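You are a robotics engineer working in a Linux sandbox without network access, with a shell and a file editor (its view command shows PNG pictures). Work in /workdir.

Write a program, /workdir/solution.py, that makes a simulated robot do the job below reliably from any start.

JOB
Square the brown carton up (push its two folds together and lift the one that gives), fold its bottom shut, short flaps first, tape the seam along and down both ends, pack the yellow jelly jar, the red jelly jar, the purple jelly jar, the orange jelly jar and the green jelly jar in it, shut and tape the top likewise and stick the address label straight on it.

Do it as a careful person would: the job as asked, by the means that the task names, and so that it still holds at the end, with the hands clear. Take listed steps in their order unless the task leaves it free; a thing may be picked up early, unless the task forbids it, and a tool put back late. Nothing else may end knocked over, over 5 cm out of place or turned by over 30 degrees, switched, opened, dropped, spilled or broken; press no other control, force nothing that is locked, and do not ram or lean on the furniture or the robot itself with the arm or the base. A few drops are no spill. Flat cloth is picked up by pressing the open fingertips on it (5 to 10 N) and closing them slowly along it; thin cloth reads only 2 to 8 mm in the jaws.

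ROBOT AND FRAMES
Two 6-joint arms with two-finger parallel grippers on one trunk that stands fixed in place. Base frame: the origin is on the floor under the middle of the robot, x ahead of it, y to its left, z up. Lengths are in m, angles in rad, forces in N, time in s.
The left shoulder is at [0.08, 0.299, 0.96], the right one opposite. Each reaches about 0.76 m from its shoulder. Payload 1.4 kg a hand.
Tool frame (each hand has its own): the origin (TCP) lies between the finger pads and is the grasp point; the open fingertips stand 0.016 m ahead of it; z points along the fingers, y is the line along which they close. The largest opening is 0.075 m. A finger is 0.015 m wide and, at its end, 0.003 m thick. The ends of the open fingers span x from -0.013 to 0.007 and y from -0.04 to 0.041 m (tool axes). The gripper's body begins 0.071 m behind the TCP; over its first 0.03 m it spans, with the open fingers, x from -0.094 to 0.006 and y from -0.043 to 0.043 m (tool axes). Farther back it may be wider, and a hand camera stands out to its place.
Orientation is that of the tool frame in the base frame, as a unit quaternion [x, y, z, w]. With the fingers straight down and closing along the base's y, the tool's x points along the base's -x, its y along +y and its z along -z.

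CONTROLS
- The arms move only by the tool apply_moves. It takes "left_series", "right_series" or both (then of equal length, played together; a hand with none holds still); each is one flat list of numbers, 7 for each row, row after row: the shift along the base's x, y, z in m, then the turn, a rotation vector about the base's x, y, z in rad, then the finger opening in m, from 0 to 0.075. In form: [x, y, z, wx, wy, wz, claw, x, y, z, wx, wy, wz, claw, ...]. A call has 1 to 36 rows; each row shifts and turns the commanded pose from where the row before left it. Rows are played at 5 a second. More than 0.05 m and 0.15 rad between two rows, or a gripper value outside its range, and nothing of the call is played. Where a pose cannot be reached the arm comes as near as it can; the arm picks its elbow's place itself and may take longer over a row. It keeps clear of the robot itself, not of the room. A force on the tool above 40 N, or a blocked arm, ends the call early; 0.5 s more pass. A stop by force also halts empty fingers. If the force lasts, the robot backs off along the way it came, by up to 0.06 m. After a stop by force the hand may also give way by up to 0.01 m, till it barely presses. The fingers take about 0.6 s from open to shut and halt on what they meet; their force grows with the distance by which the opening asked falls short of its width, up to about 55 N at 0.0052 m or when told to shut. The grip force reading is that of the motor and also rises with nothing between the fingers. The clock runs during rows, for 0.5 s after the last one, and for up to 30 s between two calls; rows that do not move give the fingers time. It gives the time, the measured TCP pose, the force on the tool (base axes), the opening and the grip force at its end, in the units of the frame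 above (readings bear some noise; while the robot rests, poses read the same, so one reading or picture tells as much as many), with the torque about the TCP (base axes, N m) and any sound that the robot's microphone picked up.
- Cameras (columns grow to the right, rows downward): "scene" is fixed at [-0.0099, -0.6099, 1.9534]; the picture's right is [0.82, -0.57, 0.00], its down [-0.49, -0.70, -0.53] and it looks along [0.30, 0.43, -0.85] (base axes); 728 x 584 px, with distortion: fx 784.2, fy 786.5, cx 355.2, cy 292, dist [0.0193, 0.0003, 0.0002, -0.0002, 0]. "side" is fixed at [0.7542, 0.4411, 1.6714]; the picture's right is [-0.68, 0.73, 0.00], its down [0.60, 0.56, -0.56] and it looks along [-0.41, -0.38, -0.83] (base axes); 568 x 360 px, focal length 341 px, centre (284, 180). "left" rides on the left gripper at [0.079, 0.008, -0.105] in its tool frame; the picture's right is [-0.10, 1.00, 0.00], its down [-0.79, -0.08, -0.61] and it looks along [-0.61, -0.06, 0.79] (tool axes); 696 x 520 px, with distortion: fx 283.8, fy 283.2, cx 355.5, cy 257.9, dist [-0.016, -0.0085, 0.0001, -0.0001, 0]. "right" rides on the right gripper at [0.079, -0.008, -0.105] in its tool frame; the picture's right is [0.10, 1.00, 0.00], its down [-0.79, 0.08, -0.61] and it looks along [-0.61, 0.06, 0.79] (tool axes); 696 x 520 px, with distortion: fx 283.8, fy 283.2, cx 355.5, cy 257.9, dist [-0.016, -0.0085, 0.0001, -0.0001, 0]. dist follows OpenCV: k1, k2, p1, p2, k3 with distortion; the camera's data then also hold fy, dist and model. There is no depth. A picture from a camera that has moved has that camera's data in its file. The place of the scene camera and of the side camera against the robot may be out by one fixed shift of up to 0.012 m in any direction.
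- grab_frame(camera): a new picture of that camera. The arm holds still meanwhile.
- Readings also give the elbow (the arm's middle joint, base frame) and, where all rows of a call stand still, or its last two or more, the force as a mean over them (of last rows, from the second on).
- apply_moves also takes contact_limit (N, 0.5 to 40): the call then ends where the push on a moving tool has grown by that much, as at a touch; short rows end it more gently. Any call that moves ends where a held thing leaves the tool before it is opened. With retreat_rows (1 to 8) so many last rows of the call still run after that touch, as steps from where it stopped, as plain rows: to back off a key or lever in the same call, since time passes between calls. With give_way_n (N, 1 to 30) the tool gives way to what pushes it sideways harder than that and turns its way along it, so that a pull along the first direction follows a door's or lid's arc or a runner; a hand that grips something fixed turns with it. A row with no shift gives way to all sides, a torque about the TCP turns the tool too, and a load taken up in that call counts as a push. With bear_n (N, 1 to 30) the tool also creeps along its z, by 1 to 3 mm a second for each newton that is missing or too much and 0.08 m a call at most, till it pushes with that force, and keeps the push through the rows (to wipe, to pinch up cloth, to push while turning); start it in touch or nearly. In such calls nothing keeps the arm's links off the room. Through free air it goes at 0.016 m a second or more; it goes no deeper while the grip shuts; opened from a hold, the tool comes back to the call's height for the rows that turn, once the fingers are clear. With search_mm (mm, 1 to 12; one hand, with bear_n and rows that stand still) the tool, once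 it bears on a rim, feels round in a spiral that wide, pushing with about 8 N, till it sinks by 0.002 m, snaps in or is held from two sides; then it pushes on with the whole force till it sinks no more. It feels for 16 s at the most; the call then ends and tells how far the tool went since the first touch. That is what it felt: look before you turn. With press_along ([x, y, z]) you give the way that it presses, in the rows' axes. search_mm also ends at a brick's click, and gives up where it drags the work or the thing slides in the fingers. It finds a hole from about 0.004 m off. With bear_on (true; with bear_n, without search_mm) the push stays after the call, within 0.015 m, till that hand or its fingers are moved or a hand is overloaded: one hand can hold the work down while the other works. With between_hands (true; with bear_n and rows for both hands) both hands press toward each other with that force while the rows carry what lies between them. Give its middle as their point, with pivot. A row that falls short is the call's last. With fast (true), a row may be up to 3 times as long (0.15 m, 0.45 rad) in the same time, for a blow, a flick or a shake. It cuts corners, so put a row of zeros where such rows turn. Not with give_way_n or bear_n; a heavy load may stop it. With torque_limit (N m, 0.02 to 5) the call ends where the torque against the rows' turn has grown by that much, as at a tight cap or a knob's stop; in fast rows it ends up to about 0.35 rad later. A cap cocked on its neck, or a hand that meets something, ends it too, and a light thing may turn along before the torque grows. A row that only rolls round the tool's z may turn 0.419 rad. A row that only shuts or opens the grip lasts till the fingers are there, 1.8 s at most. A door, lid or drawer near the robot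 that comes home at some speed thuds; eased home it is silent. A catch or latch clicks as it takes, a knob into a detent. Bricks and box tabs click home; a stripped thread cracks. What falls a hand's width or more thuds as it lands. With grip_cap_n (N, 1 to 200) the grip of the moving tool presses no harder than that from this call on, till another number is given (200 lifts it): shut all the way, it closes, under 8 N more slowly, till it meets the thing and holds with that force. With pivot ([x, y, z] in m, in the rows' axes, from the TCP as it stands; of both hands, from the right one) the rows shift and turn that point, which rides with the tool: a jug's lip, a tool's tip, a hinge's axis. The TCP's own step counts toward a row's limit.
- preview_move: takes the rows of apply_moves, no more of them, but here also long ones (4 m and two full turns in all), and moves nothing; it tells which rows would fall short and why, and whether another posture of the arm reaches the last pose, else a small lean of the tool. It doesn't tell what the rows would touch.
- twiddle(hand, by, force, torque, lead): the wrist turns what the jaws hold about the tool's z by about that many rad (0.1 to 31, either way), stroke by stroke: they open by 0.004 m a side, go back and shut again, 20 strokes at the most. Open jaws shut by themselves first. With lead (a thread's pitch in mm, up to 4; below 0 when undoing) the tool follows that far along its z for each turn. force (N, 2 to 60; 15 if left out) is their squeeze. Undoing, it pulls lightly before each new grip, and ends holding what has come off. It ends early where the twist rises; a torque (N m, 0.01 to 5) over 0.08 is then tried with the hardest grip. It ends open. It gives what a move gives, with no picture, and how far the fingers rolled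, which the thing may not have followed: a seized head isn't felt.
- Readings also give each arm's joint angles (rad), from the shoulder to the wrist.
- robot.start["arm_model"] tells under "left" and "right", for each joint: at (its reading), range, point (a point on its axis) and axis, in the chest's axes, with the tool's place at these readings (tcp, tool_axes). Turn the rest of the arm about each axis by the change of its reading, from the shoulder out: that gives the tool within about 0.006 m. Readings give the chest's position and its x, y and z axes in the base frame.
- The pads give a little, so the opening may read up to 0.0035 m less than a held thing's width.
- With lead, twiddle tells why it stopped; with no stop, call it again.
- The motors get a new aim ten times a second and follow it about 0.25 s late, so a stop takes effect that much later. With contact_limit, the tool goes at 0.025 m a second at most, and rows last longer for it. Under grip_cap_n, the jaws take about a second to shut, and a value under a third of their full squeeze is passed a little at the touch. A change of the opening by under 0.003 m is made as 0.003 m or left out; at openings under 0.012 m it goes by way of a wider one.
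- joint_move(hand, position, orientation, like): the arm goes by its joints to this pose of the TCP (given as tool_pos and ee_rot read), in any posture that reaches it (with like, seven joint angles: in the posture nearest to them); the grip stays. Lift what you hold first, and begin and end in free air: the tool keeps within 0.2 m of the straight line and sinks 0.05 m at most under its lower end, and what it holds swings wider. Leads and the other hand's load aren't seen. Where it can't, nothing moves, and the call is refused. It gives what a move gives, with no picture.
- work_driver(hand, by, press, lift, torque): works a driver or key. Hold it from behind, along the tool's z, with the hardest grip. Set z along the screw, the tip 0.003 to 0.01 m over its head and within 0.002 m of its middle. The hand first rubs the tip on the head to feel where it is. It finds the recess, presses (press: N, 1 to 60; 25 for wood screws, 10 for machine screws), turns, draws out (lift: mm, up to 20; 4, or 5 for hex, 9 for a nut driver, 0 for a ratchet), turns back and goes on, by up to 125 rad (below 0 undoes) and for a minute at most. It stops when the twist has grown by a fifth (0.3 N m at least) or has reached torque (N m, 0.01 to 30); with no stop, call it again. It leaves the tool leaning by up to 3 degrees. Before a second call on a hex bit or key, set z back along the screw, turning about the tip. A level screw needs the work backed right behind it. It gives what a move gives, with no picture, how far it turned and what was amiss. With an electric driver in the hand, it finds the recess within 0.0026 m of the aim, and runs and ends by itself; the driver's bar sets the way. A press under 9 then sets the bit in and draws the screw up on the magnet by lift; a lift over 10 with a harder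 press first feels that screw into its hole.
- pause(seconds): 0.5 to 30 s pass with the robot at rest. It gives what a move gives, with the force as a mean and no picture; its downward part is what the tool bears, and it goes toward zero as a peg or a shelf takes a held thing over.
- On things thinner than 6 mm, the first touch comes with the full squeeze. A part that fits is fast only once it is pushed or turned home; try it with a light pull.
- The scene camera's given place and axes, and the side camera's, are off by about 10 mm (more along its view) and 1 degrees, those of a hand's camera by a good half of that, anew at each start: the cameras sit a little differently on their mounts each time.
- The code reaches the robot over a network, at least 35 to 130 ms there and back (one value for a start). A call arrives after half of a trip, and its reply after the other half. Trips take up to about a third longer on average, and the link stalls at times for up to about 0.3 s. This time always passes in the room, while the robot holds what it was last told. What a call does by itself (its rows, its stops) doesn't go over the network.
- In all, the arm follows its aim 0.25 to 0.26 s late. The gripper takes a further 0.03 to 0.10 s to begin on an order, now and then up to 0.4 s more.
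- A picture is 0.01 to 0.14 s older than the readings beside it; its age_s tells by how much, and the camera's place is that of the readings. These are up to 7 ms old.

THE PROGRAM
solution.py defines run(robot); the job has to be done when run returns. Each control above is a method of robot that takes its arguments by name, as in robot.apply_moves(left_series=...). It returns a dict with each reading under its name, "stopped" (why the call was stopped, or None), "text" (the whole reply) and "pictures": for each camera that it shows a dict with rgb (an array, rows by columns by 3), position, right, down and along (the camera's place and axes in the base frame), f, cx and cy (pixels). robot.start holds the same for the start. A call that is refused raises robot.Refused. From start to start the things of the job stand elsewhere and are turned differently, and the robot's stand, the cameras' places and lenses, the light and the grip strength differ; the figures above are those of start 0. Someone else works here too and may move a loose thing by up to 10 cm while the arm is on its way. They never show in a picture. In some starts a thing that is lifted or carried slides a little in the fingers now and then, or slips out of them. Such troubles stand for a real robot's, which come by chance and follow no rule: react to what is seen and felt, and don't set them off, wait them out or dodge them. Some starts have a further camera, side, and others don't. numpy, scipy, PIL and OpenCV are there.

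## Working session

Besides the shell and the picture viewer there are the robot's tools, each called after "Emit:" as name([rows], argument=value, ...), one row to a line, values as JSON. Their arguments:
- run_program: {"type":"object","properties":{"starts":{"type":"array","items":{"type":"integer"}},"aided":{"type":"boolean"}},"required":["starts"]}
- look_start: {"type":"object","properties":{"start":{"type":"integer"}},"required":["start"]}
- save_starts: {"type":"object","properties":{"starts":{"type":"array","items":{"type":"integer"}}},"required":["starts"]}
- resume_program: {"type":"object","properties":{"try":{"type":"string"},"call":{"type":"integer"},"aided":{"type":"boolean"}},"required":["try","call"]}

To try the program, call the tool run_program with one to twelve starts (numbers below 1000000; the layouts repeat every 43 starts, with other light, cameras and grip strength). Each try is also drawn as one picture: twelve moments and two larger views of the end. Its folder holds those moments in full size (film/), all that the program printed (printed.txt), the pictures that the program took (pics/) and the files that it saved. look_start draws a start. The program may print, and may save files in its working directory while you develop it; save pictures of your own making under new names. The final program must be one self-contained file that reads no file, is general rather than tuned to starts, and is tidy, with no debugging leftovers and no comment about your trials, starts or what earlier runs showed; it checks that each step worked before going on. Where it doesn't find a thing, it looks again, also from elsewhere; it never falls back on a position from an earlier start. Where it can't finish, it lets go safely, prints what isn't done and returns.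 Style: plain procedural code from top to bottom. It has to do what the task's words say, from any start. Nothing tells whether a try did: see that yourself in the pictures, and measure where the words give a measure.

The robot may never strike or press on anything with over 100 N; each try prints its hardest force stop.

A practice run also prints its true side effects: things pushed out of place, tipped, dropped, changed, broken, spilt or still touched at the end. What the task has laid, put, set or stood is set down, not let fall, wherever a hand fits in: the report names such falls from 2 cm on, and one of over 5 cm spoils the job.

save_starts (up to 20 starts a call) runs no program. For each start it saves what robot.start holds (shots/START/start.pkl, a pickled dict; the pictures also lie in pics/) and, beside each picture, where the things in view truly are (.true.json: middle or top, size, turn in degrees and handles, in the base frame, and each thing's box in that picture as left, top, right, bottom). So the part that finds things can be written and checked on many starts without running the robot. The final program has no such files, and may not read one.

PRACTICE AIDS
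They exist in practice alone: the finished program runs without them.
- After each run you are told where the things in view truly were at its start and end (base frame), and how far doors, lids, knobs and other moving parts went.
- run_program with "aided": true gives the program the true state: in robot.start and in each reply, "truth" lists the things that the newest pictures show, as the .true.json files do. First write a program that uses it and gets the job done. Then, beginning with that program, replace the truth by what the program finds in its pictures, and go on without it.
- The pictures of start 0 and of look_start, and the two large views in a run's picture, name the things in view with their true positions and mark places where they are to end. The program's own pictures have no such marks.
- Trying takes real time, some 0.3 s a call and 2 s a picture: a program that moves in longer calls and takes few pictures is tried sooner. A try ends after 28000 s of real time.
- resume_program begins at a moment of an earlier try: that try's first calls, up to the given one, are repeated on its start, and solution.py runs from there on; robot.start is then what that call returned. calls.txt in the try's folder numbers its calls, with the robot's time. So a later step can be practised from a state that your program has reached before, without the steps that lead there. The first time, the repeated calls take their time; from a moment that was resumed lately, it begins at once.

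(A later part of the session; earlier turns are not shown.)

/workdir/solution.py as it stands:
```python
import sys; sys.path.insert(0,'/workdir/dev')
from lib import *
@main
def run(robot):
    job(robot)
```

```bash
cd /workdir; df -h . | tail -1; du -sh runs shots cache 2>/dev/null; ls runs | wc -l; ls runs | tail -30; ls dev src; wc -l src/*
```

```text
/dev/vda        252G  4.0G   78G   5% /
2.0G	runs
254M	shots
146M	cache
181
125_start3
125_start35
125_start38
125_start5
125_start60
125_start8
126_start45
126_start47
126_start49
126_start50
126_start52
126_start53
126_start54
126_start56
126_start62
126_start66
126_start72
126_start77
127_start49
127_start53
127_start54
127_start56
127_start57
127_start58
127_start59
127_start61
127_start63
127_start65
127_start66
127_start67
dev:
__pycache__
allq.py
ba.py
ba3.py
cam.py
chk1.py
data.py
dry.py
ed.py
fit.py
gauge.py
geo.py
gunk.py
kin.py
kp.py
layouts.py
lib.py
lib0.py
mont.py
ortho.py
post.py
prof.py
quick.py
resid.py
retrack.py
search1.py
search2.py
search3.py
search4.py
search5.py
search6.py
search7.py
sol.sh
steps.sh
t.py
t1.py
t2.py
t3.py
t4.py
t5.py
t6.py

src:
a_base.py
b_motion.py
c_room.py
d_carton.py
e_see.py
f_find.py
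g_plan.py
h_look.py
i_open.py
j_close.py
k_carry.py
l_tape.py
m_turn.py
n_jars.py
o_label.py
p_job.py
   247 src/a_base.py
   304 src/b_motion.py
   109 src/c_room.py
    37 src/d_carton.py
   174 src/e_see.py
   198 src/f_find.py
    59 src/g_plan.py
    81 src/h_look.py
   206 src/i_open.py
   252 src/j_close.py
    82 src/k_carry.py
   266 src/l_tape.py
    37 src/m_turn.py
   154 src/n_jars.py
    98 src/o_label.py
   167 src/p_job.py
  2471 total
```

```bash
cd /workdir; cat dev/lib.py; cat dev/sol.sh; cat build.py; cat z.sh; cat logs.sh
```

```text
# dev harness: production parts + logging, resume, cached calibration
import inspect,glob,os,json,pickle,sys,hashlib,time
for _f in sorted(glob.glob('/workdir/src/*.py')): exec(compile(open(_f).read(),_f,'exec'))
from PIL import Image
np.set_printoptions(precision=3,suppress=True,linewidth=200)
L,R_=LEFT,RIGHT
class D: n=0; hist={}; tag=''; quiet=False
def log(*a):
    with open('log.txt','a') as f: print(*a,file=f)
def truth(name): return [t for t in S.reply.get('truth',[]) if t['name']==name]
def t2m(p): return S.t2m[0]@vec(*p)+S.t2m[1]
def tsum():
    o={''.join(w[0] for w in t['name'].split()[2:4]):t['now'] for t in S.reply.get('truth',[]) if 'now' in t}
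    return ' '.join(f'{k}{v:.0f}' for k,v in sorted(o.items()) if k not in('bw','lw') and (abs(v)>2 or k=='rw'))
def cerr(b):
    "model minus truth: middle (mm, carton axes), yaw, skew, true tilt"
    t=truth('brown carton')
    if not t or not hasattr(S,'t2m') or 'centre' not in t[0]: return None
    c=t2m(t[0]['centre']); k=min((6,9),key=lambda k:np.linalg.norm(b.boxes[k][0]-c))
    w={x['name'].split()[2]:x['now'] for x in S.reply['truth'] if x['name'].endswith(' wall')}
    sk=w.get('right',w.get('left',180-w.get('back',180-b.skew))); sk=sk if k==6 and (b.skew-90)*(sk-90)>-50 or b.skew<60 else 180-sk if b.under>45 else sk
    dy=(b.yaw-t[0]['yaw']-np.degrees(rotvec(S.t2m[0])[2])+90)%180-90; A=rot_z(-rad(dy))@b.axes
    mid=c+(1 if k==6 else -1)*A@vec(HALF_WIDTH*np.cos(rad(sk)),HALF_WIDTH*np.sin(rad(sk))+CARD/2,0)+A[:,2]*WALL/2
    return np.r_[(b.middle-mid)@b.axes*1000,dy,b.skew-sk,t[0]['tilt']]
def terr(b):
    e=cerr(b)
    return '' if e is None else f"err{e[:3].round().astype(int)} y{e[3]:.1f} s{e[4]:.0f} t{e[5]:.0f}".replace('[ ','[')
def herr(name,p,R):
    "model minus truth (mm, thing axes)"
    if not hasattr(S,'t2m'): return ''
    f=lambda x:str((x*1000).round().astype(int)).replace('[ ','[')
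    if name==GUN:
        t=truth('red tape gun')
        if not t or 'handles' not in t[0]: return ''
        a,b=(vec(-.1383,.0499,0)-(t2m(t[0]['centre'])-p)@R),(vec(-.232,.033,0)-(t2m(t[0]['handles'][0])-p)@R)
        return 'h'+f(b)+'r'+f(b+(a-b)*2.5)
    t=truth('address label' if name==LABEL else 'jelly jar'); c=p+R@vec(0,0,0.0325*(name!=LABEL))
    return f(min(((c-t2m(x['centre']))@R for x in t if 'centre' in x),key=np.linalg.norm,default=0*EZ))
def snap():
    D.hist[D.n]=pickle.dumps({k:v for k,v in vars(S).items() if k not in('robot','reply','views')})
    with open('hist.pkl','ab') as f: pickle.dump((D.n,D.hist[D.n]),f)
_call,_play,_look,_anchor=call,play,look,anchor
def call(name,**a):
    if name=='grab_frame' and S.swaying: call('pause',seconds=0.5)
    snap(); r=_call(name,**a); D.n+=1
    if name=='grab_frame':
        p=r['pictures'][a['camera']]; os.makedirs('my',exist_ok=True); Image.fromarray(p['rgb']).save(f"my/{D.n:03d}_{a['camera']}.png")
    return r
def show(hs,tag=''):
    r=S.reply; out=f"#{D.n} [{r['time_s']:.0f}] {tag} "
    for h in hs:
        p,R=where(h); c,Rc=S.aim[h][:2]
        out+=f"{h[0].upper()}{p} e{((p-c)*1000).round().astype(int)} r{np.degrees(np.linalg.norm(rotvec(R@Rc.T))):.0f} F{np.round(force(h)).astype(int)} o{opening(h)*1000:.0f} g{r[h+'_gripper_force']:.0f} "
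    if r['stopped']: out+=' STOP '+str(r['stopped'])[:80]
    for k in r:
        if 'reach' in k or 'leant' in k or 'sound' in k or 'hear' in k: out+=f' {k[:60] if 'leant' in k else k[:24]}:{str(r[k])[:90]}'
    log(' '.join(out.split()).replace('[ ','['))
def caller(): return [f.function for f in inspect.stack(0)[2:] if f.function not in('move','move_both','push_with','shift','steer','<listcomp>')][0][:12]
def play(rows):
    try: _play(rows)
    finally:
        pickle.dump((D.n,S.command,{k:v for k,v in S.reply.items() if k!='pictures'},caller()),open('replies.pkl','ab'))
        if not D.quiet or S.reply['stopped'] or any('reach' in k or 'leant' in k for k in S.reply): show(rows,caller())
def note(*a): log(f'{D.n}:',' '.join(' '.join(str(x.round(1) if isinstance(x,np.ndarray) and abs(x).max()>1 else x) for x in a).split()).replace('np.float64',''))
def look(hand,picture=None):
    v=_look(hand,picture)
    v['file']=os.path.abspath(f'my/{D.n:03d}_{hand}')
    if picture is None: pickle.dump({k:x for k,x in v.items() if k not in('rgb','smooth','free')},open(f"my/{D.n:03d}_{hand}.pkl",'wb'))
    return v
grab=look
def revive(V):
    S.held=getattr(S,'held',{h:balls() for h in HANDS})
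    for i,v in enumerate(V):
        v['smooth']=cv2.GaussianBlur(v['rgb'].astype(np.float32),(0,0),0.7); v.setdefault('claw',0.075)
        if 'other arm' in v: v['arms']=v['other arm']
        if 'arms' not in v:
            o=V[i^1] if len(V)==20 else None; v['arms']=arm_balls(o['hand'],o['joints']+S.errors[o['hand']][:6],0.075) if o else balls()
        v['free']=free_pixels(v)
    return V
def lean(V): return [{k:x for k,x in v.items() if k not in('smooth','free')} for v in V]
_follow=follow_carton
def follow_carton(views,box,*spread):
    t0=time.time(); b,sc=_follow(views,box,*spread)
    pickle.dump(([v['file'] for v in views],box,spread,b,S.reply.get('truth',[]),getattr(S,'t2m',None)),open(f'my/{D.n:03d}_track.pkl','wb'))
    note(f'see {sc:.2f} ({b.middle[0]:.3f},{b.middle[1]:.3f}) t{(b.table-S.table)*1000:.0f} y{b.yaw:.0f} s{b.skew:.0f}',b.flaps.round().astype(int),'|',terr(b),tsum())
    return b,sc
_calibrate=calibrate
def calibrate():
    f=S.cache
    if os.path.exists(f) and type(S.robot).__name__=='Fake':
        e,S.doubt,S.points,V=pickle.load(open(f,'rb')); S.errors.update(e); S.aim={h:(*where(h),WIDE,NO_PUSH) for h in HANDS}; return revive(V)
    V=_calibrate(); pickle.dump((S.errors,S.doubt,S.points,lean(V)),open('survey.pkl','wb')); return V
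def init(robot,src=None,n=None):
    begin(robot); D.n=0; D.hist={}; D.quiet=True
    if src:
        src=glob.glob(f'/workdir/runs/{src}*')[0]; f=open(src+'/hist.pkl','rb')
        try:
            while 1: k,v=pickle.load(f); D.hist[k]=v
        except EOFError: pass
        with open('hist.pkl','wb') as g:
            for k in D.hist:
                if k<n: pickle.dump((k,D.hist[k]),g)
        vars(S).update(pickle.loads(D.hist[n])); S.trim={h:v.copy() for h,v in S.trim.items()}; D.n=n; S.grip=getattr(S,'grip',{h:None for h in HANDS}); return
    fresh(robot); survey()
def fresh(robot):
    key=hashlib.md5(repr([robot.start['left_tool_pos'],robot.start['right_tool_pos'],robot.start['pictures']['left']['f']]).encode()).hexdigest()[:8]
    S.cache=f'/workdir/cache/{key}.pkl'; log(os.getcwd(),key)
_survey=survey
def survey():
    T0=S.robot.start.get('truth',[]); n0=note; sc=[]; globals()['note']=lambda *a:sc.append(a[1])
    try: _survey()
    finally: globals()['note']=n0; note('survey',*sc,np.degrees(S.errors[LEFT][:6]).round().astype(int),np.degrees(S.errors[RIGHT][:6]).round().astype(int))
    P=np.array([t['centre'] for t in T0 if t['name'] in('jelly jar','address label') and 'centre' in t])
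    if len(P)>2:
        M=np.array([t.p+EZ*0.032*(n!=LABEL) for n,t in S.things.items() if n!=GUN]); Q=M[cdist(P,M).argmin(1)]
        a,b=P-P.mean(0),Q-Q.mean(0); A=rot_z(np.arctan2(np.cross(a,b)[:,2].sum(),(a*b)[:,:2].sum())); S.t2m=(A,Q.mean(0)-A@P.mean(0)); note('t2m resid',(np.linalg.norm(P@A.T+S.t2m[1]-Q,axis=1)*1000).round())
STEPS[0]=(STEPS[0][0],survey)
def print(*a,**k):
    import builtins,traceback
    if not k and sys._getframe(1).f_code.co_filename.startswith('/workdir/src'):
        e=sys.exc_info(); log(f'{D.n}: TROUBLE' if e[1] else f'{D.n}:',*a,' < '.join(f'{f.name}:{f.lineno}' for f in traceback.extract_tb(e[2])[::-1]) if e[1] else '')
    builtins.print(*a,**k)
def job(robot,first=0,last=99):
    if first==0: begin(robot); D.n=0; D.hist={}; D.quiet=True; fresh(robot)
    for k,(title,*step) in list(enumerate(STEPS))[first:last]: note('STEP',k,title,round(S.reply['time_s']),round(time.time()-T00)); persist(*step)
    note('ALL DONE')
T00=time.time()
def tip(p,R,off=(0,0,0.016)): return np.array(p)-R@np.array(off)
T=0.7345
def main(f):
    def run(robot):
        try: f(robot)
        except BaseException:
            import traceback; e=sys.exc_info(); log('FAIL',repr(e[1])[:300],' < '.join(f'{f.name}:{f.lineno}' for f in traceback.extract_tb(e[2])[::-1]))
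        finally: snap(); log('end',D.n,round(S.reply['time_s']))
    return run
def why(hand,ws,boxes=(),others=balls()):
    "per waypoint: reserve(joint) and least gaps in mm (ball index)"
    o=[]
    for w in ws:
        q,st=motor_angles(hand,*w[:2]); m=np.minimum(q-JOINT_LOW,JOINT_HIGH-q); g=pose_balls(hand,w); s=f'r{reserve(hand,*w[:2]):.2f}j{m.argmin() if m.min()<8*st else "S"}'
        for n,a in (('T',([slab(S.table)],balls())),('R',(ROBOT_BOXES,balls())),('B',(boxes,balls())),('O',([],others))):
            d=gaps(g,*a)
            if d.min()<0.02: k=(d/np.minimum(0.4*g[:,3],0.01)).argmin(); s+=f' {n}{d[k]*1000:.0f}#{k}'
        o.append(s)
    return ' | '.join(o)
#!/bin/bash
# sol.sh 'body lines' : writes a dev solution.py
{ echo "import sys; sys.path.insert(0,'/workdir/dev')"; echo "from lib import *"; echo "@main"; echo "def run(robot):"; echo "$1" | sed 's/^/    /'; } > /workdir/solution.py
import glob,re,ast
s=''.join(open(f).read() for f in sorted(glob.glob('/workdir/src/*.py')))
s=''.join(l for l in s.splitlines(True) if not l.lstrip().startswith('note('))
ast.parse(s); assert not re.search(r'\b(note|truth|tsum|herr|terr)\(',s)
open('/workdir/solution.py','w').write(s); print(len(s.splitlines()),'lines; longest',max(map(len,s.splitlines())))
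t=ast.parse(s); names=[n.id for n in ast.walk(t) if isinstance(n,ast.Name) and isinstance(n.ctx,ast.Load)]
defs=[n.name for n in t.body if isinstance(n,ast.FunctionDef)]+[x.id for n in t.body if isinstance(n,ast.Assign) for tg in n.targets for x in ast.walk(tg) if isinstance(x,ast.Name)]
print('unused',[d for d in defs if d not in names],'twice',{d for d in defs if defs.count(d)>1})
#!/bin/bash
# z.sh scale file:l,t,r,b ...   (files in newest run's my/, or run/file)
R=$(ls -d /workdir/runs/* | sort -V | tail -1); python3 - $R "$@" <<'P'
import sys,glob
from PIL import Image,ImageDraw
R=sys.argv[1]; sc=float(sys.argv[2]); ims=[]
for a in sys.argv[3:]:
    f,_,b=a.partition(':')
    fs=sorted(glob.glob('/workdir/runs/'+f.split('/')[0]+'*/my/'+f.split('/')[1]+'*.png') if '/' in f else glob.glob(R+'/my/'+f+'*.png'))
    for f in fs:
        im=Image.open(f)
        if b: im=im.crop(tuple(map(int,b.split(','))))
        im=im.resize((int(im.width*sc),int(im.height*sc)),Image.LANCZOS); ImageDraw.Draw(im).text((2,2),f.split('/')[-1],fill='yellow'); ims.append(im)
x=y=h=0; pos=[]
for im in ims:
    if x and x+im.width>1500: x=0; y+=h; h=0
    pos.append((x,y)); x+=im.width; h=max(h,im.height)
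o=Image.new('RGB',(max(p[0]+i.width for p,i in zip(pos,ims)),y+h))
for p,im in zip(pos,ims): o.paste(im,p)
o.save('/workdir/v/m.png')
P
#!/bin/bash
# logs of all tries of the newest run (or run $1)
P=${1:-$(ls runs | sort -V | tail -1 | cut -d_ -f1)}
for R in $(ls -d /workdir/runs/${P}_* | sort -V); do echo "== $(basename $R)"; grep -v '^/' $R/log.txt | grep -E "${G:-.}" | cut -c1-${W:-200} | tail -${N:-40}; done
```

```bash
cd /workdir; cat src/a_base.py src/b_motion.py src/c_room.py
```

```text
from contextlib import suppress
from types import SimpleNamespace

import cv2
import numpy as np
from scipy import ndimage
from scipy.linalg import block_diag
from scipy.optimize import least_squares
from scipy.sparse import coo_matrix
from scipy.sparse.csgraph import connected_components
from scipy.spatial.distance import cdist
from scipy.spatial.transform import Rotation

LEFT, RIGHT, SCENE = "left", "right", "scene"
HANDS = (LEFT, RIGHT)
SIDE, OTHER = {LEFT: 1.0, RIGHT: -1.0}, {LEFT: RIGHT, RIGHT: LEFT}
EX, EY, EZ = np.eye(3)
rad = np.radians


# ---------------------------------------------------------------- small geometry

def vec(*values):
    return np.array(values, float)


def unit(v):
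    return np.asarray(v, float) / np.linalg.norm(v)


def turn(rotvec):
    return Rotation.from_rotvec(rotvec).as_matrix()


def rotvec(R):
    return Rotation.from_matrix(R).as_rotvec()


def rot_x(a):
    c, s = np.cos(a), np.sin(a)
    return np.array([[1, 0, 0], [0, c, -s], [0, s, c]])


def rot_y(a):
    c, s = np.cos(a), np.sin(a)
    return np.array([[c, 0, s], [0, 1, 0], [-s, 0, c]])


def rot_z(a):
    c, s = np.cos(a), np.sin(a)
    return np.array([[c, -s, 0], [s, c, 0], [0, 0, 1]])


def yaw_of(R):
    return np.degrees(np.arctan2(R[1, 0], R[0, 0]))


def tool_axes(z, x):
    """Tool orientation with the fingers along z and the camera's side toward x."""
    z = unit(z)
    x = unit(np.asarray(x, float) - z * np.dot(x, z))
    return np.column_stack([x, np.cross(z, x), z])


def pointing(yaw=0.0, tilt=0.0, roll=0.0):
    """Fingers down, tilted outward along the heading yaw, then rolled (degrees)."""
    return rot_z(rad(yaw)) @ rot_y(-rad(tilt)) @ np.diag([-1.0, 1.0, -1.0]) @ rot_z(-rad(roll))


# ---------------------------------------------------------------- arm kinematics
# Joints: base yaw, shoulder, elbow, wrist pitch, wrist yaw, roll.

ARM_BASE = {LEFT: vec(0.06, 0.3, 0.96), RIGHT: vec(0.06, -0.3, 0.96)}
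SHOULDER, UPPER_ARM, FOREARM, WRIST = 0.02, 0.264, vec(0.245, 0, 0.06), 0.074
WRIST_TO_TCP = vec(0.044, 0, 0.1663)
TOOL_AT_ZERO = rot_y(np.pi / 2)
JOINT_LOW = vec(-2.5, -1.536, 0.035, -1.536, -1.536, -2.059)
JOINT_HIGH = vec(2.5, 2.059, 3.054, 1.536, 1.536, 2.059)
BACKLASH = rad([0.135, 0, 0, 0, 0.03, 0.035])
STIFFNESS, LEVERS = vec(80, 80, 80, 10, 10, 10), vec(0.6, 0.6, 0.55, 0.26, 0.19, 0.08)
FLEX = rad([0.03, 0.03, 0.025, 0.25, 0.65, 0.3])
MOST_GIVE, STRETCHED = 0.095, 0.54
WIDE, TIP, NO_PUSH, NO_LOAD = 0.075, vec(0, 0, 0.016), np.zeros(6), (0.0, np.zeros(3))


def links(hand, q):
    """Shoulder, elbow and wrist with the axes of the links that follow them, then the tool's pose."""
    A = rot_z(q[0])
    shoulder, upper = ARM_BASE[hand] + A[:, 0] * SHOULDER, A @ rot_y(q[1])
    elbow, fore = shoulder + upper[:, 2] * UPPER_ARM, upper @ rot_y(q[2] - np.pi / 2)
    wrist, last = elbow + fore @ FOREARM, fore @ rot_y(q[3])
    R = last @ rot_z(q[4]) @ rot_x(q[5]) @ TOOL_AT_ZERO
    return (shoulder, upper), (elbow, fore), (wrist, last), (wrist + last[:, 0] * WRIST + R @ WRIST_TO_TCP, R)


def forward(hand, q):
    return links(hand, q)[3]


def inverse(hand, p, R):
    """Joint angles for a pose, and by how much the arm could still stretch."""
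    w = p - R @ WRIST_TO_TCP - ARM_BASE[hand]
    yaw = np.arctan2(w[1], w[0])
    M = rot_z(-yaw) @ R @ TOOL_AT_ZERO.T
    side = np.arcsin(np.clip(M[1, 0], -1, 1))
    pitch = (np.arctan2(-M[2, 0], M[0, 0]) + np.pi / 2) % (2 * np.pi) - np.pi / 2
    N = (rot_y(pitch) @ rot_z(side)).T @ M
    out = np.hypot(w[0], w[1]) - WRIST * np.cos(pitch) - SHOULDER
    up = w[2] + WRIST * np.sin(pitch)
    a, b, d = UPPER_ARM, np.linalg.norm(FOREARM), np.hypot(out, up)
    shoulder = np.pi / 2 - np.arctan2(up, out) - np.arccos(np.clip((a * a + d * d - b * b) / (2 * a * d), -1, 1))
    elbow = np.arccos(np.clip((d * d - a * a - b * b) / (2 * a * b), -1, 1)) + np.arctan2(FOREARM[2], FOREARM[0])
    q = vec(yaw, shoulder, elbow, pitch - shoulder - elbow + np.pi / 2, side, np.arctan2(N[2, 1], N[1, 1]))
    return q, a + b - d


def joint_readings(hand, reply):
    j, s = reply[hand + "_joint angles"], SIDE[hand]
    return vec(-s * j[0], j[1], j[3], j[4], s * (j[5] - np.pi / 2), -s * j[6])


def sag(q):
    """How far the links hang behind their motors under the arm's own weight."""
    forearm = q[1] + q[2] - np.pi / 2
    pitch = forearm + q[3]
    on_yaw = -0.48 * np.sin(pitch) * np.sin(q[4])
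    on_pitch = np.cos(pitch) * (1.14 + 0.48 * np.cos(q[4]))
    on_elbow = on_pitch + 20.3 * (rot_y(forearm) @ FOREARM)[0]
    on_shoulder = on_elbow + 8.5 * np.sin(q[1])
    return rad([0, 0.3 + 0.03 * on_shoulder, 0.15 + 0.025 * on_elbow, 0.25 * on_pitch + 0.15 * np.tanh(on_pitch / 0.03),
                0.65 * on_yaw + 0.06 * np.tanh(on_yaw / 0.03), 0])


# ---------------------------------------------------------------- cameras

def lens(picture):
    K = np.array([[picture["f"], 0, picture["cx"]], [0, picture.get("fy", picture["f"]), picture["cy"]], [0, 0, 1]])
    return K, np.array(picture.get("dist", np.zeros(5)), float)


def camera_axes(picture):
    return Rotation.from_matrix(np.column_stack([picture["right"], picture["down"], picture["along"]])).as_matrix()


def normalised(picture, pixels):
    K, dist = lens(picture)
    xy = cv2.undistortPoints(np.asarray(pixels, float).reshape(-1, 1, 2), K, dist).reshape(-1, 2)
    return np.column_stack([xy, np.ones(len(xy))])


def features(picture):
    grey = cv2.createCLAHE(2.0, (6, 6)).apply(cv2.cvtColor(picture["rgb"], cv2.COLOR_RGB2GRAY))
    mask = np.full(grey.shape, 255, np.uint8)
    fingers = np.array([[-105, -55], [-55, -55], [-60, 100], [50, 100], [45, -55], [95, -55],
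                        [235, 110], [205, 400], [-235, 400], [-255, 110]])
    cv2.fillPoly(mask, [(fingers * picture["f"] / 284 + [picture["cx"], picture["cy"]]).astype(np.int32)], 0)
    points, descriptors = cv2.SIFT_create(1800, contrastThreshold=0.02).detectAndCompute(grey, mask)
    if len(points) < 10:
        return np.zeros((0, 3)), np.zeros((0, 128), np.float32)
    return normalised(picture, [k.pt for k in points]), np.sqrt(descriptors / descriptors.sum(1, keepdims=True))


def matches(a, b):
    """Index pairs of the features that two pictures share and that fit one rigid motion."""
    if min(len(a[0]), len(b[0])) < 10:
        return []
    likeness = a[1] @ b[1].T
    rows, best = np.arange(len(likeness)), likeness.argmax(1)
    mutual = likeness.argmax(0)[best] == rows
    first = likeness[rows, best].copy()
    likeness[rows, best] = 0
    keep = np.flatnonzero(mutual & (1 - first < 0.6 * (1 - likeness.max(1))))
    if len(keep) < 15:
        return []
    _, fits = cv2.findEssentialMat(a[0][keep, :2], b[0][best[keep], :2], np.eye(3), cv2.RANSAC, 0.999, 0.003, 400)
    if fits is None or fits.sum() < 12:
        return []
    return [(k, best[k]) for k in keep[fits[:, 0] > 0]]


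def tracks(views):
    """For each feature seen in several views: its ray in each view, and which views show it."""
    found = [features(v) for v in views]
    first = np.cumsum([0] + [len(f[0]) for f in found])
    links = np.array([(first[i] + a, first[j] + b) for i in range(len(views)) for j in range(i)
                      for a, b in matches(found[i], found[j])], int).reshape(-1, 2)
    count, track = connected_components(coo_matrix((np.ones(len(links)), links.T), (first[-1], first[-1])), False)
    view = np.repeat(np.arange(len(views)), np.diff(first))
    rays, seen = np.ones((count, len(views), 3)), np.zeros((count, len(views)), int)
    rays[track, view] = np.vstack([f[0] for f in found])
    np.add.at(seen, (track, view), 1)
    keep = (seen.max(1) == 1) & (seen.sum(1) >= 2)
    return rays[keep], seen[keep] > 0


def hand_camera_pose(view, errors):
    """True place and axes of a hand's camera, given that arm's twelve errors."""
    q = view["joints"]
    p, R = forward(view["hand"], q + sag(q) + view["slack"] + errors[:6])
    return p + R @ (view["mount"][0] + errors[6:9]), R @ turn(errors[9:12]) @ view["mount"][1]


def solve_errors(views):
    """Bundle adjustment: the joint offsets and camera mounts under which all shared features line up."""
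    n = len(views)
    rays, seen = tracks(views)
    spread = np.r_[np.tile(np.r_[rad([2, 0.2, 0.2, 4, 4, 3]), [0.004] * 3, rad([0.5] * 3)], 2),
                   np.tile([0.0003] * 3 + [0.001] * 3, n)]

    def poses(x):
        out = [hand_camera_pose(v, x[:12] if v["hand"] == LEFT else x[12:24]) for v in views]
        own = x[24:].reshape(n, 6)
        return np.array([c for c, _ in out]) + own[:, :3], turn(own[:, 3:]) @ np.array([A for _, A in out])

    x = np.zeros(len(spread))
    for step, scale in enumerate(np.repeat([20, 8, 3, 1.5, 1.0, 0.7, 0.7], 4)):
        place, axes = poses(x)
        if step <= 16 and step % 4 == 0:
            d = np.einsum("nij,pnj->pni", axes, rays / np.linalg.norm(rays, axis=2, keepdims=True))
            across = (np.eye(3) - d[..., None] * d[..., None, :]) * seen[..., None, None]
            points = np.linalg.solve(across.sum(1) + 1e-9 * np.eye(3), (across @ place[..., None]).sum(1))[..., 0]
        offset = points[:, None] - place
        local = np.einsum("nji,pnj->pni", axes, offset)
        depth = np.maximum(local[..., 2:], 0.05)
        miss = 284 * (local[..., :2] / depth - rays[..., :2])
        size = np.linalg.norm(miss, axis=2)
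        ahead = ~(seen & (local[..., 2] < 0.08)).any(1, keepdims=True)
        w = seen * ahead / np.hypot(scale, size)
        by_point = 284 * (w[..., None] / depth)[..., None] * (
            axes.transpose(0, 2, 1)[:, :2] - (local[..., :2] / depth)[..., None] * axes[:, None, :, 2])
        by_pose = np.concatenate([-by_point, np.cross(by_point, offset[:, :, None])], 3)
        miss *= w[..., None]
        slack = np.linalg.inv(np.einsum("pnki,pnkj->pij", by_point, by_point) + 0.25 * np.eye(3))
        shared = np.einsum("pnki,pnkj->pnij", by_pose, by_point).reshape(len(rays), 6 * n, 3)
        pull = np.einsum("pnki,pnk->pi", by_point, miss)
        H = block_diag(*np.einsum("pnki,pnkj->nij", by_pose, by_pose)) - np.tensordot(shared @ slack, shared, ([0, 2], [0, 2]))
        g = np.einsum("pnki,pnk->ni", by_pose, miss).ravel() - np.einsum("pai,pi->a", shared @ slack, pull)
        chain = np.eye(6 * n, len(x), 24)
        for k in range(24):
            p, A = poses(x + 1e-5 * (np.arange(len(x)) == k))
            chain[:, k] = np.column_stack([p - place, rotvec(A @ axes.transpose(0, 2, 1))]).ravel() / 1e-5
        H = chain.T @ H @ chain + np.diag(spread ** -2)
        dx = -np.linalg.solve(H, chain.T @ g + x / spread ** 2)
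        x += dx
        points -= np.einsum("pij,pj->pi", slack, pull + np.einsum("pai,a->pi", shared, chain @ dx))
    fits = seen & ahead & (size < 1.0)
    return {LEFT: x[:12], RIGHT: x[12:24]}, np.linalg.inv(H)[:24, :24], points[fits.sum(1) >= 3]


# ---------------------------------------------------------------- moving the arms
# Poses are given as they truly are; the arm's errors are taken out on the way to the robot.

S = SimpleNamespace()


class Trouble(Exception):
    """A step did not work."""


def begin(robot):
    S.robot, S.reply, S.box, S.things = robot, robot.start, None, {}
    S.errors = {LEFT: np.zeros(12), RIGHT: np.zeros(12), SCENE: np.zeros(6)}
    S.joints = {h: joint_readings(h, S.reply) for h in HANDS}
    S.slack = {h: np.zeros(6) for h in HANDS}
    S.trim = {h: np.zeros(6) for h in HANDS}
    S.load = {h: NO_LOAD for h in HANDS}
    S.held = {h: balls() for h in HANDS}
    S.grip = {h: None for h in HANDS}
    S.adrift, S.swaying, S.heard, S.taken_from = set(), False, "", {}
    S.packed, S.untaped, S.tape_holds = {h: [] for h in HANDS}, set(HANDS), False
    S.bent, S.label_on, S.attempt = np.zeros(4), False, 0
    S.aim = {h: (None, None, WIDE, NO_PUSH) for h in HANDS}
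    S.command = {h: read_pose(h) for h in HANDS}
    S.aim = {h: (*where(h), min(opening(h), WIDE), NO_PUSH) for h in HANDS}


def call(name, **arguments):
    if name == "grab_frame" and S.swaying:
        call("pause", seconds=0.5)
    try:
        reply = getattr(S.robot, name)(**arguments)
    except S.robot.Refused as refusal:
        raise Trouble(f"the robot refused a call ({refusal})")
    S.swaying = name in ("apply_moves", "joint_move")
    S.heard += str(reply.get("heard", ""))
    S.reply = {**S.reply, **reply} if name == "grab_frame" else reply
    for h in HANDS:
        q = joint_readings(h, S.reply)
        S.slack[h] = np.clip(S.slack[h] - (q - S.joints[h]), -BACKLASH, BACKLASH)
        S.joints[h] = q
    return reply


def read_pose(hand):
    return np.array(S.reply[hand + "_tool_pos"]), Rotation.from_quat(S.reply[hand + "_ee_rot"]).as_matrix()


def where(hand):
    q = S.joints[hand]
    return forward(hand, q + sag(q) + S.slack[hand] + S.errors[hand][:6] - FLEX * torques(hand, q, S.aim[hand][3]))


def opening(hand):
    return S.reply[hand + "_opening"]


def holds(hand, least, most):
    return least < opening(hand) < most and S.reply[hand + "_gripper_force"] > 10


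def holds_flap(hand):
    return holds(hand, 0.001, 0.007)


def busy(hand):
    return S.grip[hand] or S.aim[hand][3].any() or holds_flap(hand)


def force(hand):
    return np.array(S.reply.get(hand + "_mean force", S.reply[hand + "_ft_force"]))


def motor_angles(hand, p, R):
    q, stretch = inverse(hand, p, R)
    return q - sag(q) - S.errors[hand][:6], stretch


def limits(hand, margin=0.0):
    """The motors' least and greatest angles; a joint that lies beyond its reading meets its stop early."""
    offset = 1.4 * S.errors[hand][:6]
    return JOINT_LOW + margin - np.minimum(offset, 0), JOINT_HIGH - margin - np.maximum(offset, 0)


def reserve(hand, p, R):
    """Least distance of any joint from its limit at this pose; below zero it is out of reach."""
    (q, stretch), (low, high) = motor_angles(hand, p, R), limits(hand)
    return min((q - low).min(), (high - q).min(), 8 * stretch)


def reachable(hand, waypoint):
    """The waypoint, turned about the fingertips or the held thing as far as the joints' limits need it."""
    p, R, *rest = waypoint
    if reserve(hand, p, R) > 0.03:
        return waypoint
    spot = S.grip[hand].p if S.grip[hand] else TIP
    low, high = limits(hand, 0.04)
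    low[2] = STRETCHED

    def reached(q):
        return forward(hand, q + sag(q) + S.errors[hand][:6])

    def shortfall(q):
        place, axes = reached(q)
        return np.r_[place - p + (axes - R) @ spot, 0.01 * rotvec(axes @ R.T)]

    best = least_squares(shortfall, np.clip(motor_angles(hand, p, R)[0], low, high), bounds=(low, high))
    if np.linalg.norm(best.fun) > 0.012:
        raise Trouble(f"a place is out of the {hand} arm's reach")
    return *reached(best.x), *rest


def jacobian(hand, q):
    """Motion of the fingertips and turn of the hand per joint."""
    p, R = forward(hand, q)
    moved = [forward(hand, q + 1e-5 * d) for d in np.eye(6)]
    return np.column_stack([np.r_[p1 - p + (R1 - R) @ TIP, rotvec(R1 @ R.T)] for p1, R1 in moved]) / 1e-5


def torques(hand, q, push):
    """What the joints exert to push with the fingertips and to bear the hand's load."""
    weight, middle = S.load[hand]
    lever = forward(hand, q)[1] @ (middle - TIP)
    return jacobian(hand, q).T @ (push + weight * np.r_[EZ, np.cross(lever, EZ)])


def command_for(hand, p, R, push):
    """The pose to command so that the soft arm rests at p, R while it exerts push."""
    q = motor_angles(hand, p, R)[0]
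    if push.any() or S.load[hand][0]:
        give = torques(hand, q, push) * (1 / STIFFNESS + FLEX)
        q = q + give / max(1, np.linalg.norm(jacobian(hand, q)[:3] @ give) / MOST_GIVE)
    return forward(hand, np.clip(q + S.trim[hand], JOINT_LOW, JOINT_HIGH))


def pose(hand, p=None, R=None, claw=None, push=None):
    """A waypoint; what is left out stays as the hand is aimed now."""
    if push is not None and len(push) == 3:
        push = np.r_[push, 0, 0, 0]
    return tuple(old if new is None else new for old, new in zip(S.aim[hand], (p, R, claw, push)))


def blend(a, b, share):
    return a[0] + share * (b[0] - a[0]), turn(share * rotvec(b[1] @ a[1].T)) @ a[1]


def between(a, b, share):
    return *blend(a, b, share), b[2], a[3] + share * (b[3] - a[3])


def rows_along(paths, speed):
    """Rows for hands that pass their waypoints together, at speed m/s."""
    rows, last = {h: [] for h in paths}, {h: S.aim[h] for h in paths}
    for k in range(max(map(len, paths.values()))):
        goal = {h: reachable(h, path[min(k, len(path) - 1)]) for h, path in paths.items()}
        count = max(max(np.linalg.norm(goal[h][0] - last[h][0]) / (speed / 5), np.linalg.norm(goal[h][3] - last[h][3]) / 3,
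                        np.linalg.norm(rotvec(goal[h][1] @ last[h][1].T)) / min(0.13, 0.05 + speed / 2)) for h in paths)
        count = max(1, int(np.ceil(count - 1e-6)))
        for h in paths:
            rows[h] += [between(last[h], goal[h], (i + 1) / count) for i in range(count)]
        last = goal
    return rows


def aim_here(hand):
    """Aims the hand where it is, and gives the command that keeps it there."""
    S.trim[hand], S.aim[hand] = np.zeros(6), (*where(hand), S.aim[hand][2], NO_PUSH)
    return command_for(hand, *S.aim[hand][:2], NO_PUSH)


def play(rows):
    for first in range(0, len(next(iter(rows.values()))), 36):
        series, commands = {}, {}
        for h in rows:
            commands[h], numbers = [S.command[h]], []
            for p, R, claw, push in rows[h][first:first + 36]:
                (p0, R0), (p1, R1) = commands[h][-1], command_for(h, p, R, push)
                share = 1 / max(1, np.linalg.norm(p1 - p0) / 0.049, np.linalg.norm(rotvec(R1 @ R0.T)) / 0.148)
                shift, spin = share * (p1 - p0), share * rotvec(R1 @ R0.T)
                commands[h].append((p0 + shift, turn(spin) @ R0))
                numbers += [*shift, *spin, np.clip(claw, 0, WIDE)]
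            series[h + "_series"] = [float(v) for v in numbers]
        stopped = call("apply_moves", **series)["stopped"]
        for h in rows:
            S.command[h], S.aim[h] = commands[h][-1], rows[h][:first + 36][-1]
            if any(key.startswith(h + " hand out of reach") for key in S.reply):
                S.adrift.add(h)
                stopped = stopped or (off_aim(h) > 0.025 and "out of reach")
        if stopped:
            for h in HANDS:
                S.adrift.add(h)
                S.command[h] = aim_here(h)
            raise Trouble(f"a move was stopped ({stopped})")


def move_both(paths, speed=0.2):
    play(rows_along(paths, speed))


def together(*steps, speed):
    move_both({h: [step[h] for step in steps] for h in HANDS}, speed)


def move(hand, *path, speed=0.2):
    move_both({hand: path}, speed)


def push_with(hand, push):
    move(hand, pose(hand, push=push))


def shift(hand, by, claw=None, speed=0.2):
    move(hand, pose(hand, S.aim[hand][0] + by, claw=claw), speed=speed)


def miss(hand, in_depth=False):
    """By how much the fingertips and the hand's turn fall short of their aim; along its push only if in_depth."""
    (p, R), (goal, axes, _, push) = where(hand), S.aim[hand]
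    short = goal - p + (axes - R) @ TIP
    if push[:3].any() and not in_depth:
        short -= unit(push[:3]) * (short @ unit(push[:3]))
    return np.r_[short, rotvec(axes @ R.T)]


def off_aim(hand, in_depth=False):
    return np.linalg.norm(miss(hand, in_depth) * (1, 1, 1, 0.1, 0.1, 0.1))


def settle(*hands, within=0.0015, most=6, in_depth=False):
    """Nudges the motors, with up to most newtons, until friction and load no longer keep the hands off their aims."""
    for _ in range(5):
        off = [h for h in hands if off_aim(h, in_depth) > within]
        if not off:
            return
        for h in off:
            J = jacobian(h, S.joints[h])
            trim = S.trim[h] + 0.8 * np.linalg.solve(J.T @ J + 1e-5 * np.eye(6), J.T @ miss(h, in_depth))
            S.trim[h] = trim / max(1, np.max(abs(trim * STIFFNESS) / (most * LEVERS)))
        move_both({h: [S.aim[h]] * 2 for h in off})


def ease(*hands):
    """The hands stay, but push no more."""
    for hand in hands:
        S.trim[hand] = np.zeros(6)
    move_both({h: [pose(h, push=NO_PUSH)] * 2 for h in hands})


def anchor(hand):
    """In free air: makes the robot's commanded pose known again."""
    S.adrift.discard(hand)
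    p, R = aim_here(hand)
    with suppress(Trouble):
        call("joint_move", hand=hand, position=p.tolist(), orientation=Rotation.from_matrix(R).as_quat().tolist())
        S.command[hand] = p, R


def look(camera, picture=None):
    """A picture with what is needed to place it."""
    view = dict(picture or call("grab_frame", camera=camera)["pictures"][camera], hand=camera)
    view["smooth"] = cv2.GaussianBlur(view["rgb"].astype(np.float32), (0, 0), 0.7)
    view["arms"] = np.vstack([pose_balls(h, (*where(h), opening(h))) for h in HANDS if h != camera])
    if camera in HANDS:
        q = S.joints[camera]
        p, R = forward(camera, q)
        view.update(joints=q, slack=S.slack[camera] - FLEX * torques(camera, q, S.aim[camera][3]), claw=opening(camera),
                    mount=(R.T @ (view["position"] - p), R.T @ camera_axes(view)))
    return place_view(view)


def place_view(view):
    errors = S.errors[view["hand"]]
    if view["hand"] in HANDS:
        view["place"], view["axes"] = hand_camera_pose(view, errors)
    else:
        view["place"], view["axes"] = view["position"] + errors[:3], turn(errors[3:]) @ camera_axes(view)
    view["free"] = free_pixels(view)
    return view


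# x, y, z of the left hand, its tilt outward, its lean and its roll; the right hand mirrors them.
SURVEY = [(0.29, 0.42, 1.00, -8, 0, -35), (0.29, 0.44, 0.95, 25, -15, 10), (0.43, 0.34, 1.04, 30, -15, -50),
          (0.35, 0.24, 0.95, 35, -35, -90), (0.39, 0.15, 0.97, 10, -30, -70), (0.47, 0.20, 1.02, 27, -5, 80),
          (0.37, 0.27, 0.93, 25, -10, 70), (0.24, 0.23, 0.95, 50, 25, 80), (0.30, 0.22, 1.02, 5, 10, 0)]


def survey_pose(hand, x, y, z, tilt, lean, roll):
    s = SIDE[hand]
    R = rot_z(np.arctan2(s * (y - 0.3), x - 0.06)) @ rot_y(-rad(tilt)) @ rot_x(rad(s * lean)) @ pointing() @ rot_z(rad(s * roll))
    return vec(x, s * y, z), R, WIDE, NO_PUSH


def calibrate():
    """Looks over the table from many sides and learns the arms' errors from the pictures."""
    views = [look(h, S.robot.start["pictures"][h]) for h in HANDS]
    for entry in SURVEY:
        move_both({h: [survey_pose(h, *entry)] * 2 for h in HANDS})
        views += [look(h) for h in HANDS]
    errors, S.doubt, S.points = solve_errors(views)
    S.errors.update(errors)
    S.aim = {h: (*where(h), WIDE, NO_PUSH) for h in HANDS}
    return [place_view(v) for v in views]


# ---------------------------------------------------------------- keeping clear
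# The arms are balls (x, y, z, radius); everything else is boxes (middle, axes, half sizes).

def balls(*rows):
    return np.array(rows, float).reshape(-1, 4)


UPPER_BALLS = balls(*[(0, 0, z, 0.045) for z in (0.09, 0.15, 0.21, 0.264)])
FORE_BALLS = balls(*[(x, 0, 0.06, 0.036) for x in (0.03, 0.08, 0.13, 0.18)])
WRIST_BALLS = balls((0, 0.015, 0, 0.04), (0, -0.015, 0, 0.04), (0.03, 0, 0.06, 0.03), (WRIST, 0, 0.07, 0.04))
LINK_BALLS = len(UPPER_BALLS) + len(FORE_BALLS) + len(WRIST_BALLS)
PALM_BALLS = balls(*[(x, y, -0.058, 0.02) for x in (-0.01, -0.044, -0.078) for y in (-0.028, 0.028)],
                   *[(-0.044, 0, z, 0.036) for z in (-0.09, -0.125, -0.16, -0.185)],
                   (0.015, 0, -0.112, 0.012), (0.045, 0, -0.112, 0.012), (0.085, 0.01, -0.112, 0.024), (0.085, -0.01, -0.112, 0.024))
FINGER_BALLS = balls((0, 0.002, 0.011, 0.006), *[(x, 0.006, -0.004, 0.008) for x in (0.001, -0.014, -0.029)],
                     *[(x, 0.01, -0.022, 0.012) for x in (-0.003, -0.027, -0.05)],
                     *[(x, 0.015, -0.039, 0.016) for x in (-0.007, -0.04, -0.074)])
ROBOT_BOXES = [(vec(0, 0, 0.76), np.eye(3), vec(0.158, 0.41, 0.108)), (vec(-0.02, 0, 1.1), np.eye(3), vec(0.1, 0.12, 0.3))]


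def placed(group, p, R):
    return np.column_stack([group[:, :3] @ R.T + p, group[:, 3]])


def arm_balls(hand, q, claw):
    finger = FINGER_BALLS + (0, claw / 2, 0, 0)
    tool = np.vstack([PALM_BALLS, finger, finger * (1, -1, 1, 1), S.held[hand]])
    return np.vstack([placed(g, *frame) for g, frame in zip((UPPER_BALLS, FORE_BALLS, WRIST_BALLS, tool), links(hand, q))])


def pose_balls(hand, waypoint):
    return arm_balls(hand, inverse(hand, *waypoint[:2])[0], waypoint[2])


def gaps(group, boxes, others=balls()):
    """For each ball, its distance from the nearest box or other ball."""
    gap = np.full(group.shape[:-1], 1.0)
    for middle, axes, half in boxes:
        out = abs((group[..., :3] - middle) @ axes) - half
        gap = np.minimum(gap, np.linalg.norm(np.maximum(out, 0), axis=-1) + np.minimum(out.max(-1), 0))
    if len(others):
        apart = cdist(group[..., :3].reshape(-1, 3), others[:, :3]) - others[:, 3]
        gap = np.minimum(gap, apart.min(1).reshape(gap.shape))
    return gap - group[..., 3]


def slab(top, beyond=-1.0):
    return vec(beyond + 1, 0, top - 0.5), np.eye(3), vec(1, 2, 0.5)


def other_arm(hand):
    """Its links count as thicker than they are, as the robot keeps them well apart."""
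    group = pose_balls(OTHER[hand], S.aim[OTHER[hand]])
    group[:LINK_BALLS, 3] += 0.025
    return group


def steps_between(corners, step):
    return np.vstack([np.linspace(a, b, 2 + int(abs(b - a).max() / step))[1:] for a, b in zip(corners, corners[1:])])


def route(hand, goal):
    """Joint angles of a short way to the goal on which every part of the arm keeps or gains room."""
    def sweep(way):
        """The arm's balls along a way, and their room from the arm's own base and from each group of obstacles."""
        swept = np.array([arm_balls(hand, q, claw) for q in way])
        ahead = np.einsum("nbi,in->nb", swept[..., :2] - ARM_BASE[hand][:2], [np.cos(way[:, 0]), np.sin(way[:, 0])])
        from_base = np.where(np.arange(swept.shape[1]) < LINK_BALLS, 1, ahead - swept[..., 3] - 0.052)
        return swept[..., :3], np.array([from_base, *(gaps(swept, *group) for group in groups)])

    def cost(vias):
        corners = np.vstack([ends[0], vias, ends[1]])
        swept, room = sweep(steps_between(corners, 0.09))
        away = np.linalg.norm(swept[:, None] - at_ends, axis=3)
        need = np.minimum(0.03, (room_at_ends[:, None] - 0.006 + 0.15 * away).min(2))
        return np.maximum(need - room, 0).max((1, 2)).sum(), abs(np.diff(corners, axis=0)).max(1).sum()

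    claw = max(goal[2], S.aim[hand][2])
    ends = np.array([inverse(hand, *w[:2])[0] for w in (S.aim[hand], goal)])
    groups = [([slab(S.table + CLUTTER, 0.26), slab(S.table + 0.3, BACK)], balls()), (ROBOT_BOXES, balls()),
              (carton_boxes(), balls()), ([], other_arm(hand))]
    at_ends, room_at_ends = sweep(ends)
    low, high = limits(hand, 0.15) + S.errors[hand][:6]
    best = np.linspace(*ends, 4)[1:3]
    lack, length = cost(best)
    chance = np.random.default_rng(int(S.reply["time_s"]))
    for attempt in range(1500):
        if (attempt == 0 or attempt > 40) and lack < (0.001 if attempt < 500 else 0.008):
            break
        change = chance.normal(0, chance.choice([0.04, 0.12, 0.35]), (2, 6)) * chance.integers(0, 2, (2, 6))
        trial = np.clip(best + (change[0] if attempt % 3 == 0 else change), low, high)
        result = cost(trial)
        if 100 * result[0] + result[1] < 100 * lack + length:
            best, (lack, length) = trial, result
    if lack > 0.012:
        raise Trouble(f"no free way for the {hand} arm")
    return np.vstack([ends[0], best, ends[1]])


def travel(hand, goal, speed=0.25):
    """Takes the hand through free air to a pose."""
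    if hand in S.adrift:
        anchor(hand)
    way = steps_between(route(hand, reachable(hand, goal)), 0.12)
    S.trim[hand] = np.zeros(6)
    claws = np.where(np.arange(len(way)) < len(way) // 2, max(goal[2], S.aim[hand][2]), goal[2])
    move(hand, *[(*forward(hand, q), claw, NO_PUSH) for q, claw in zip(way, claws)], speed=speed)
```

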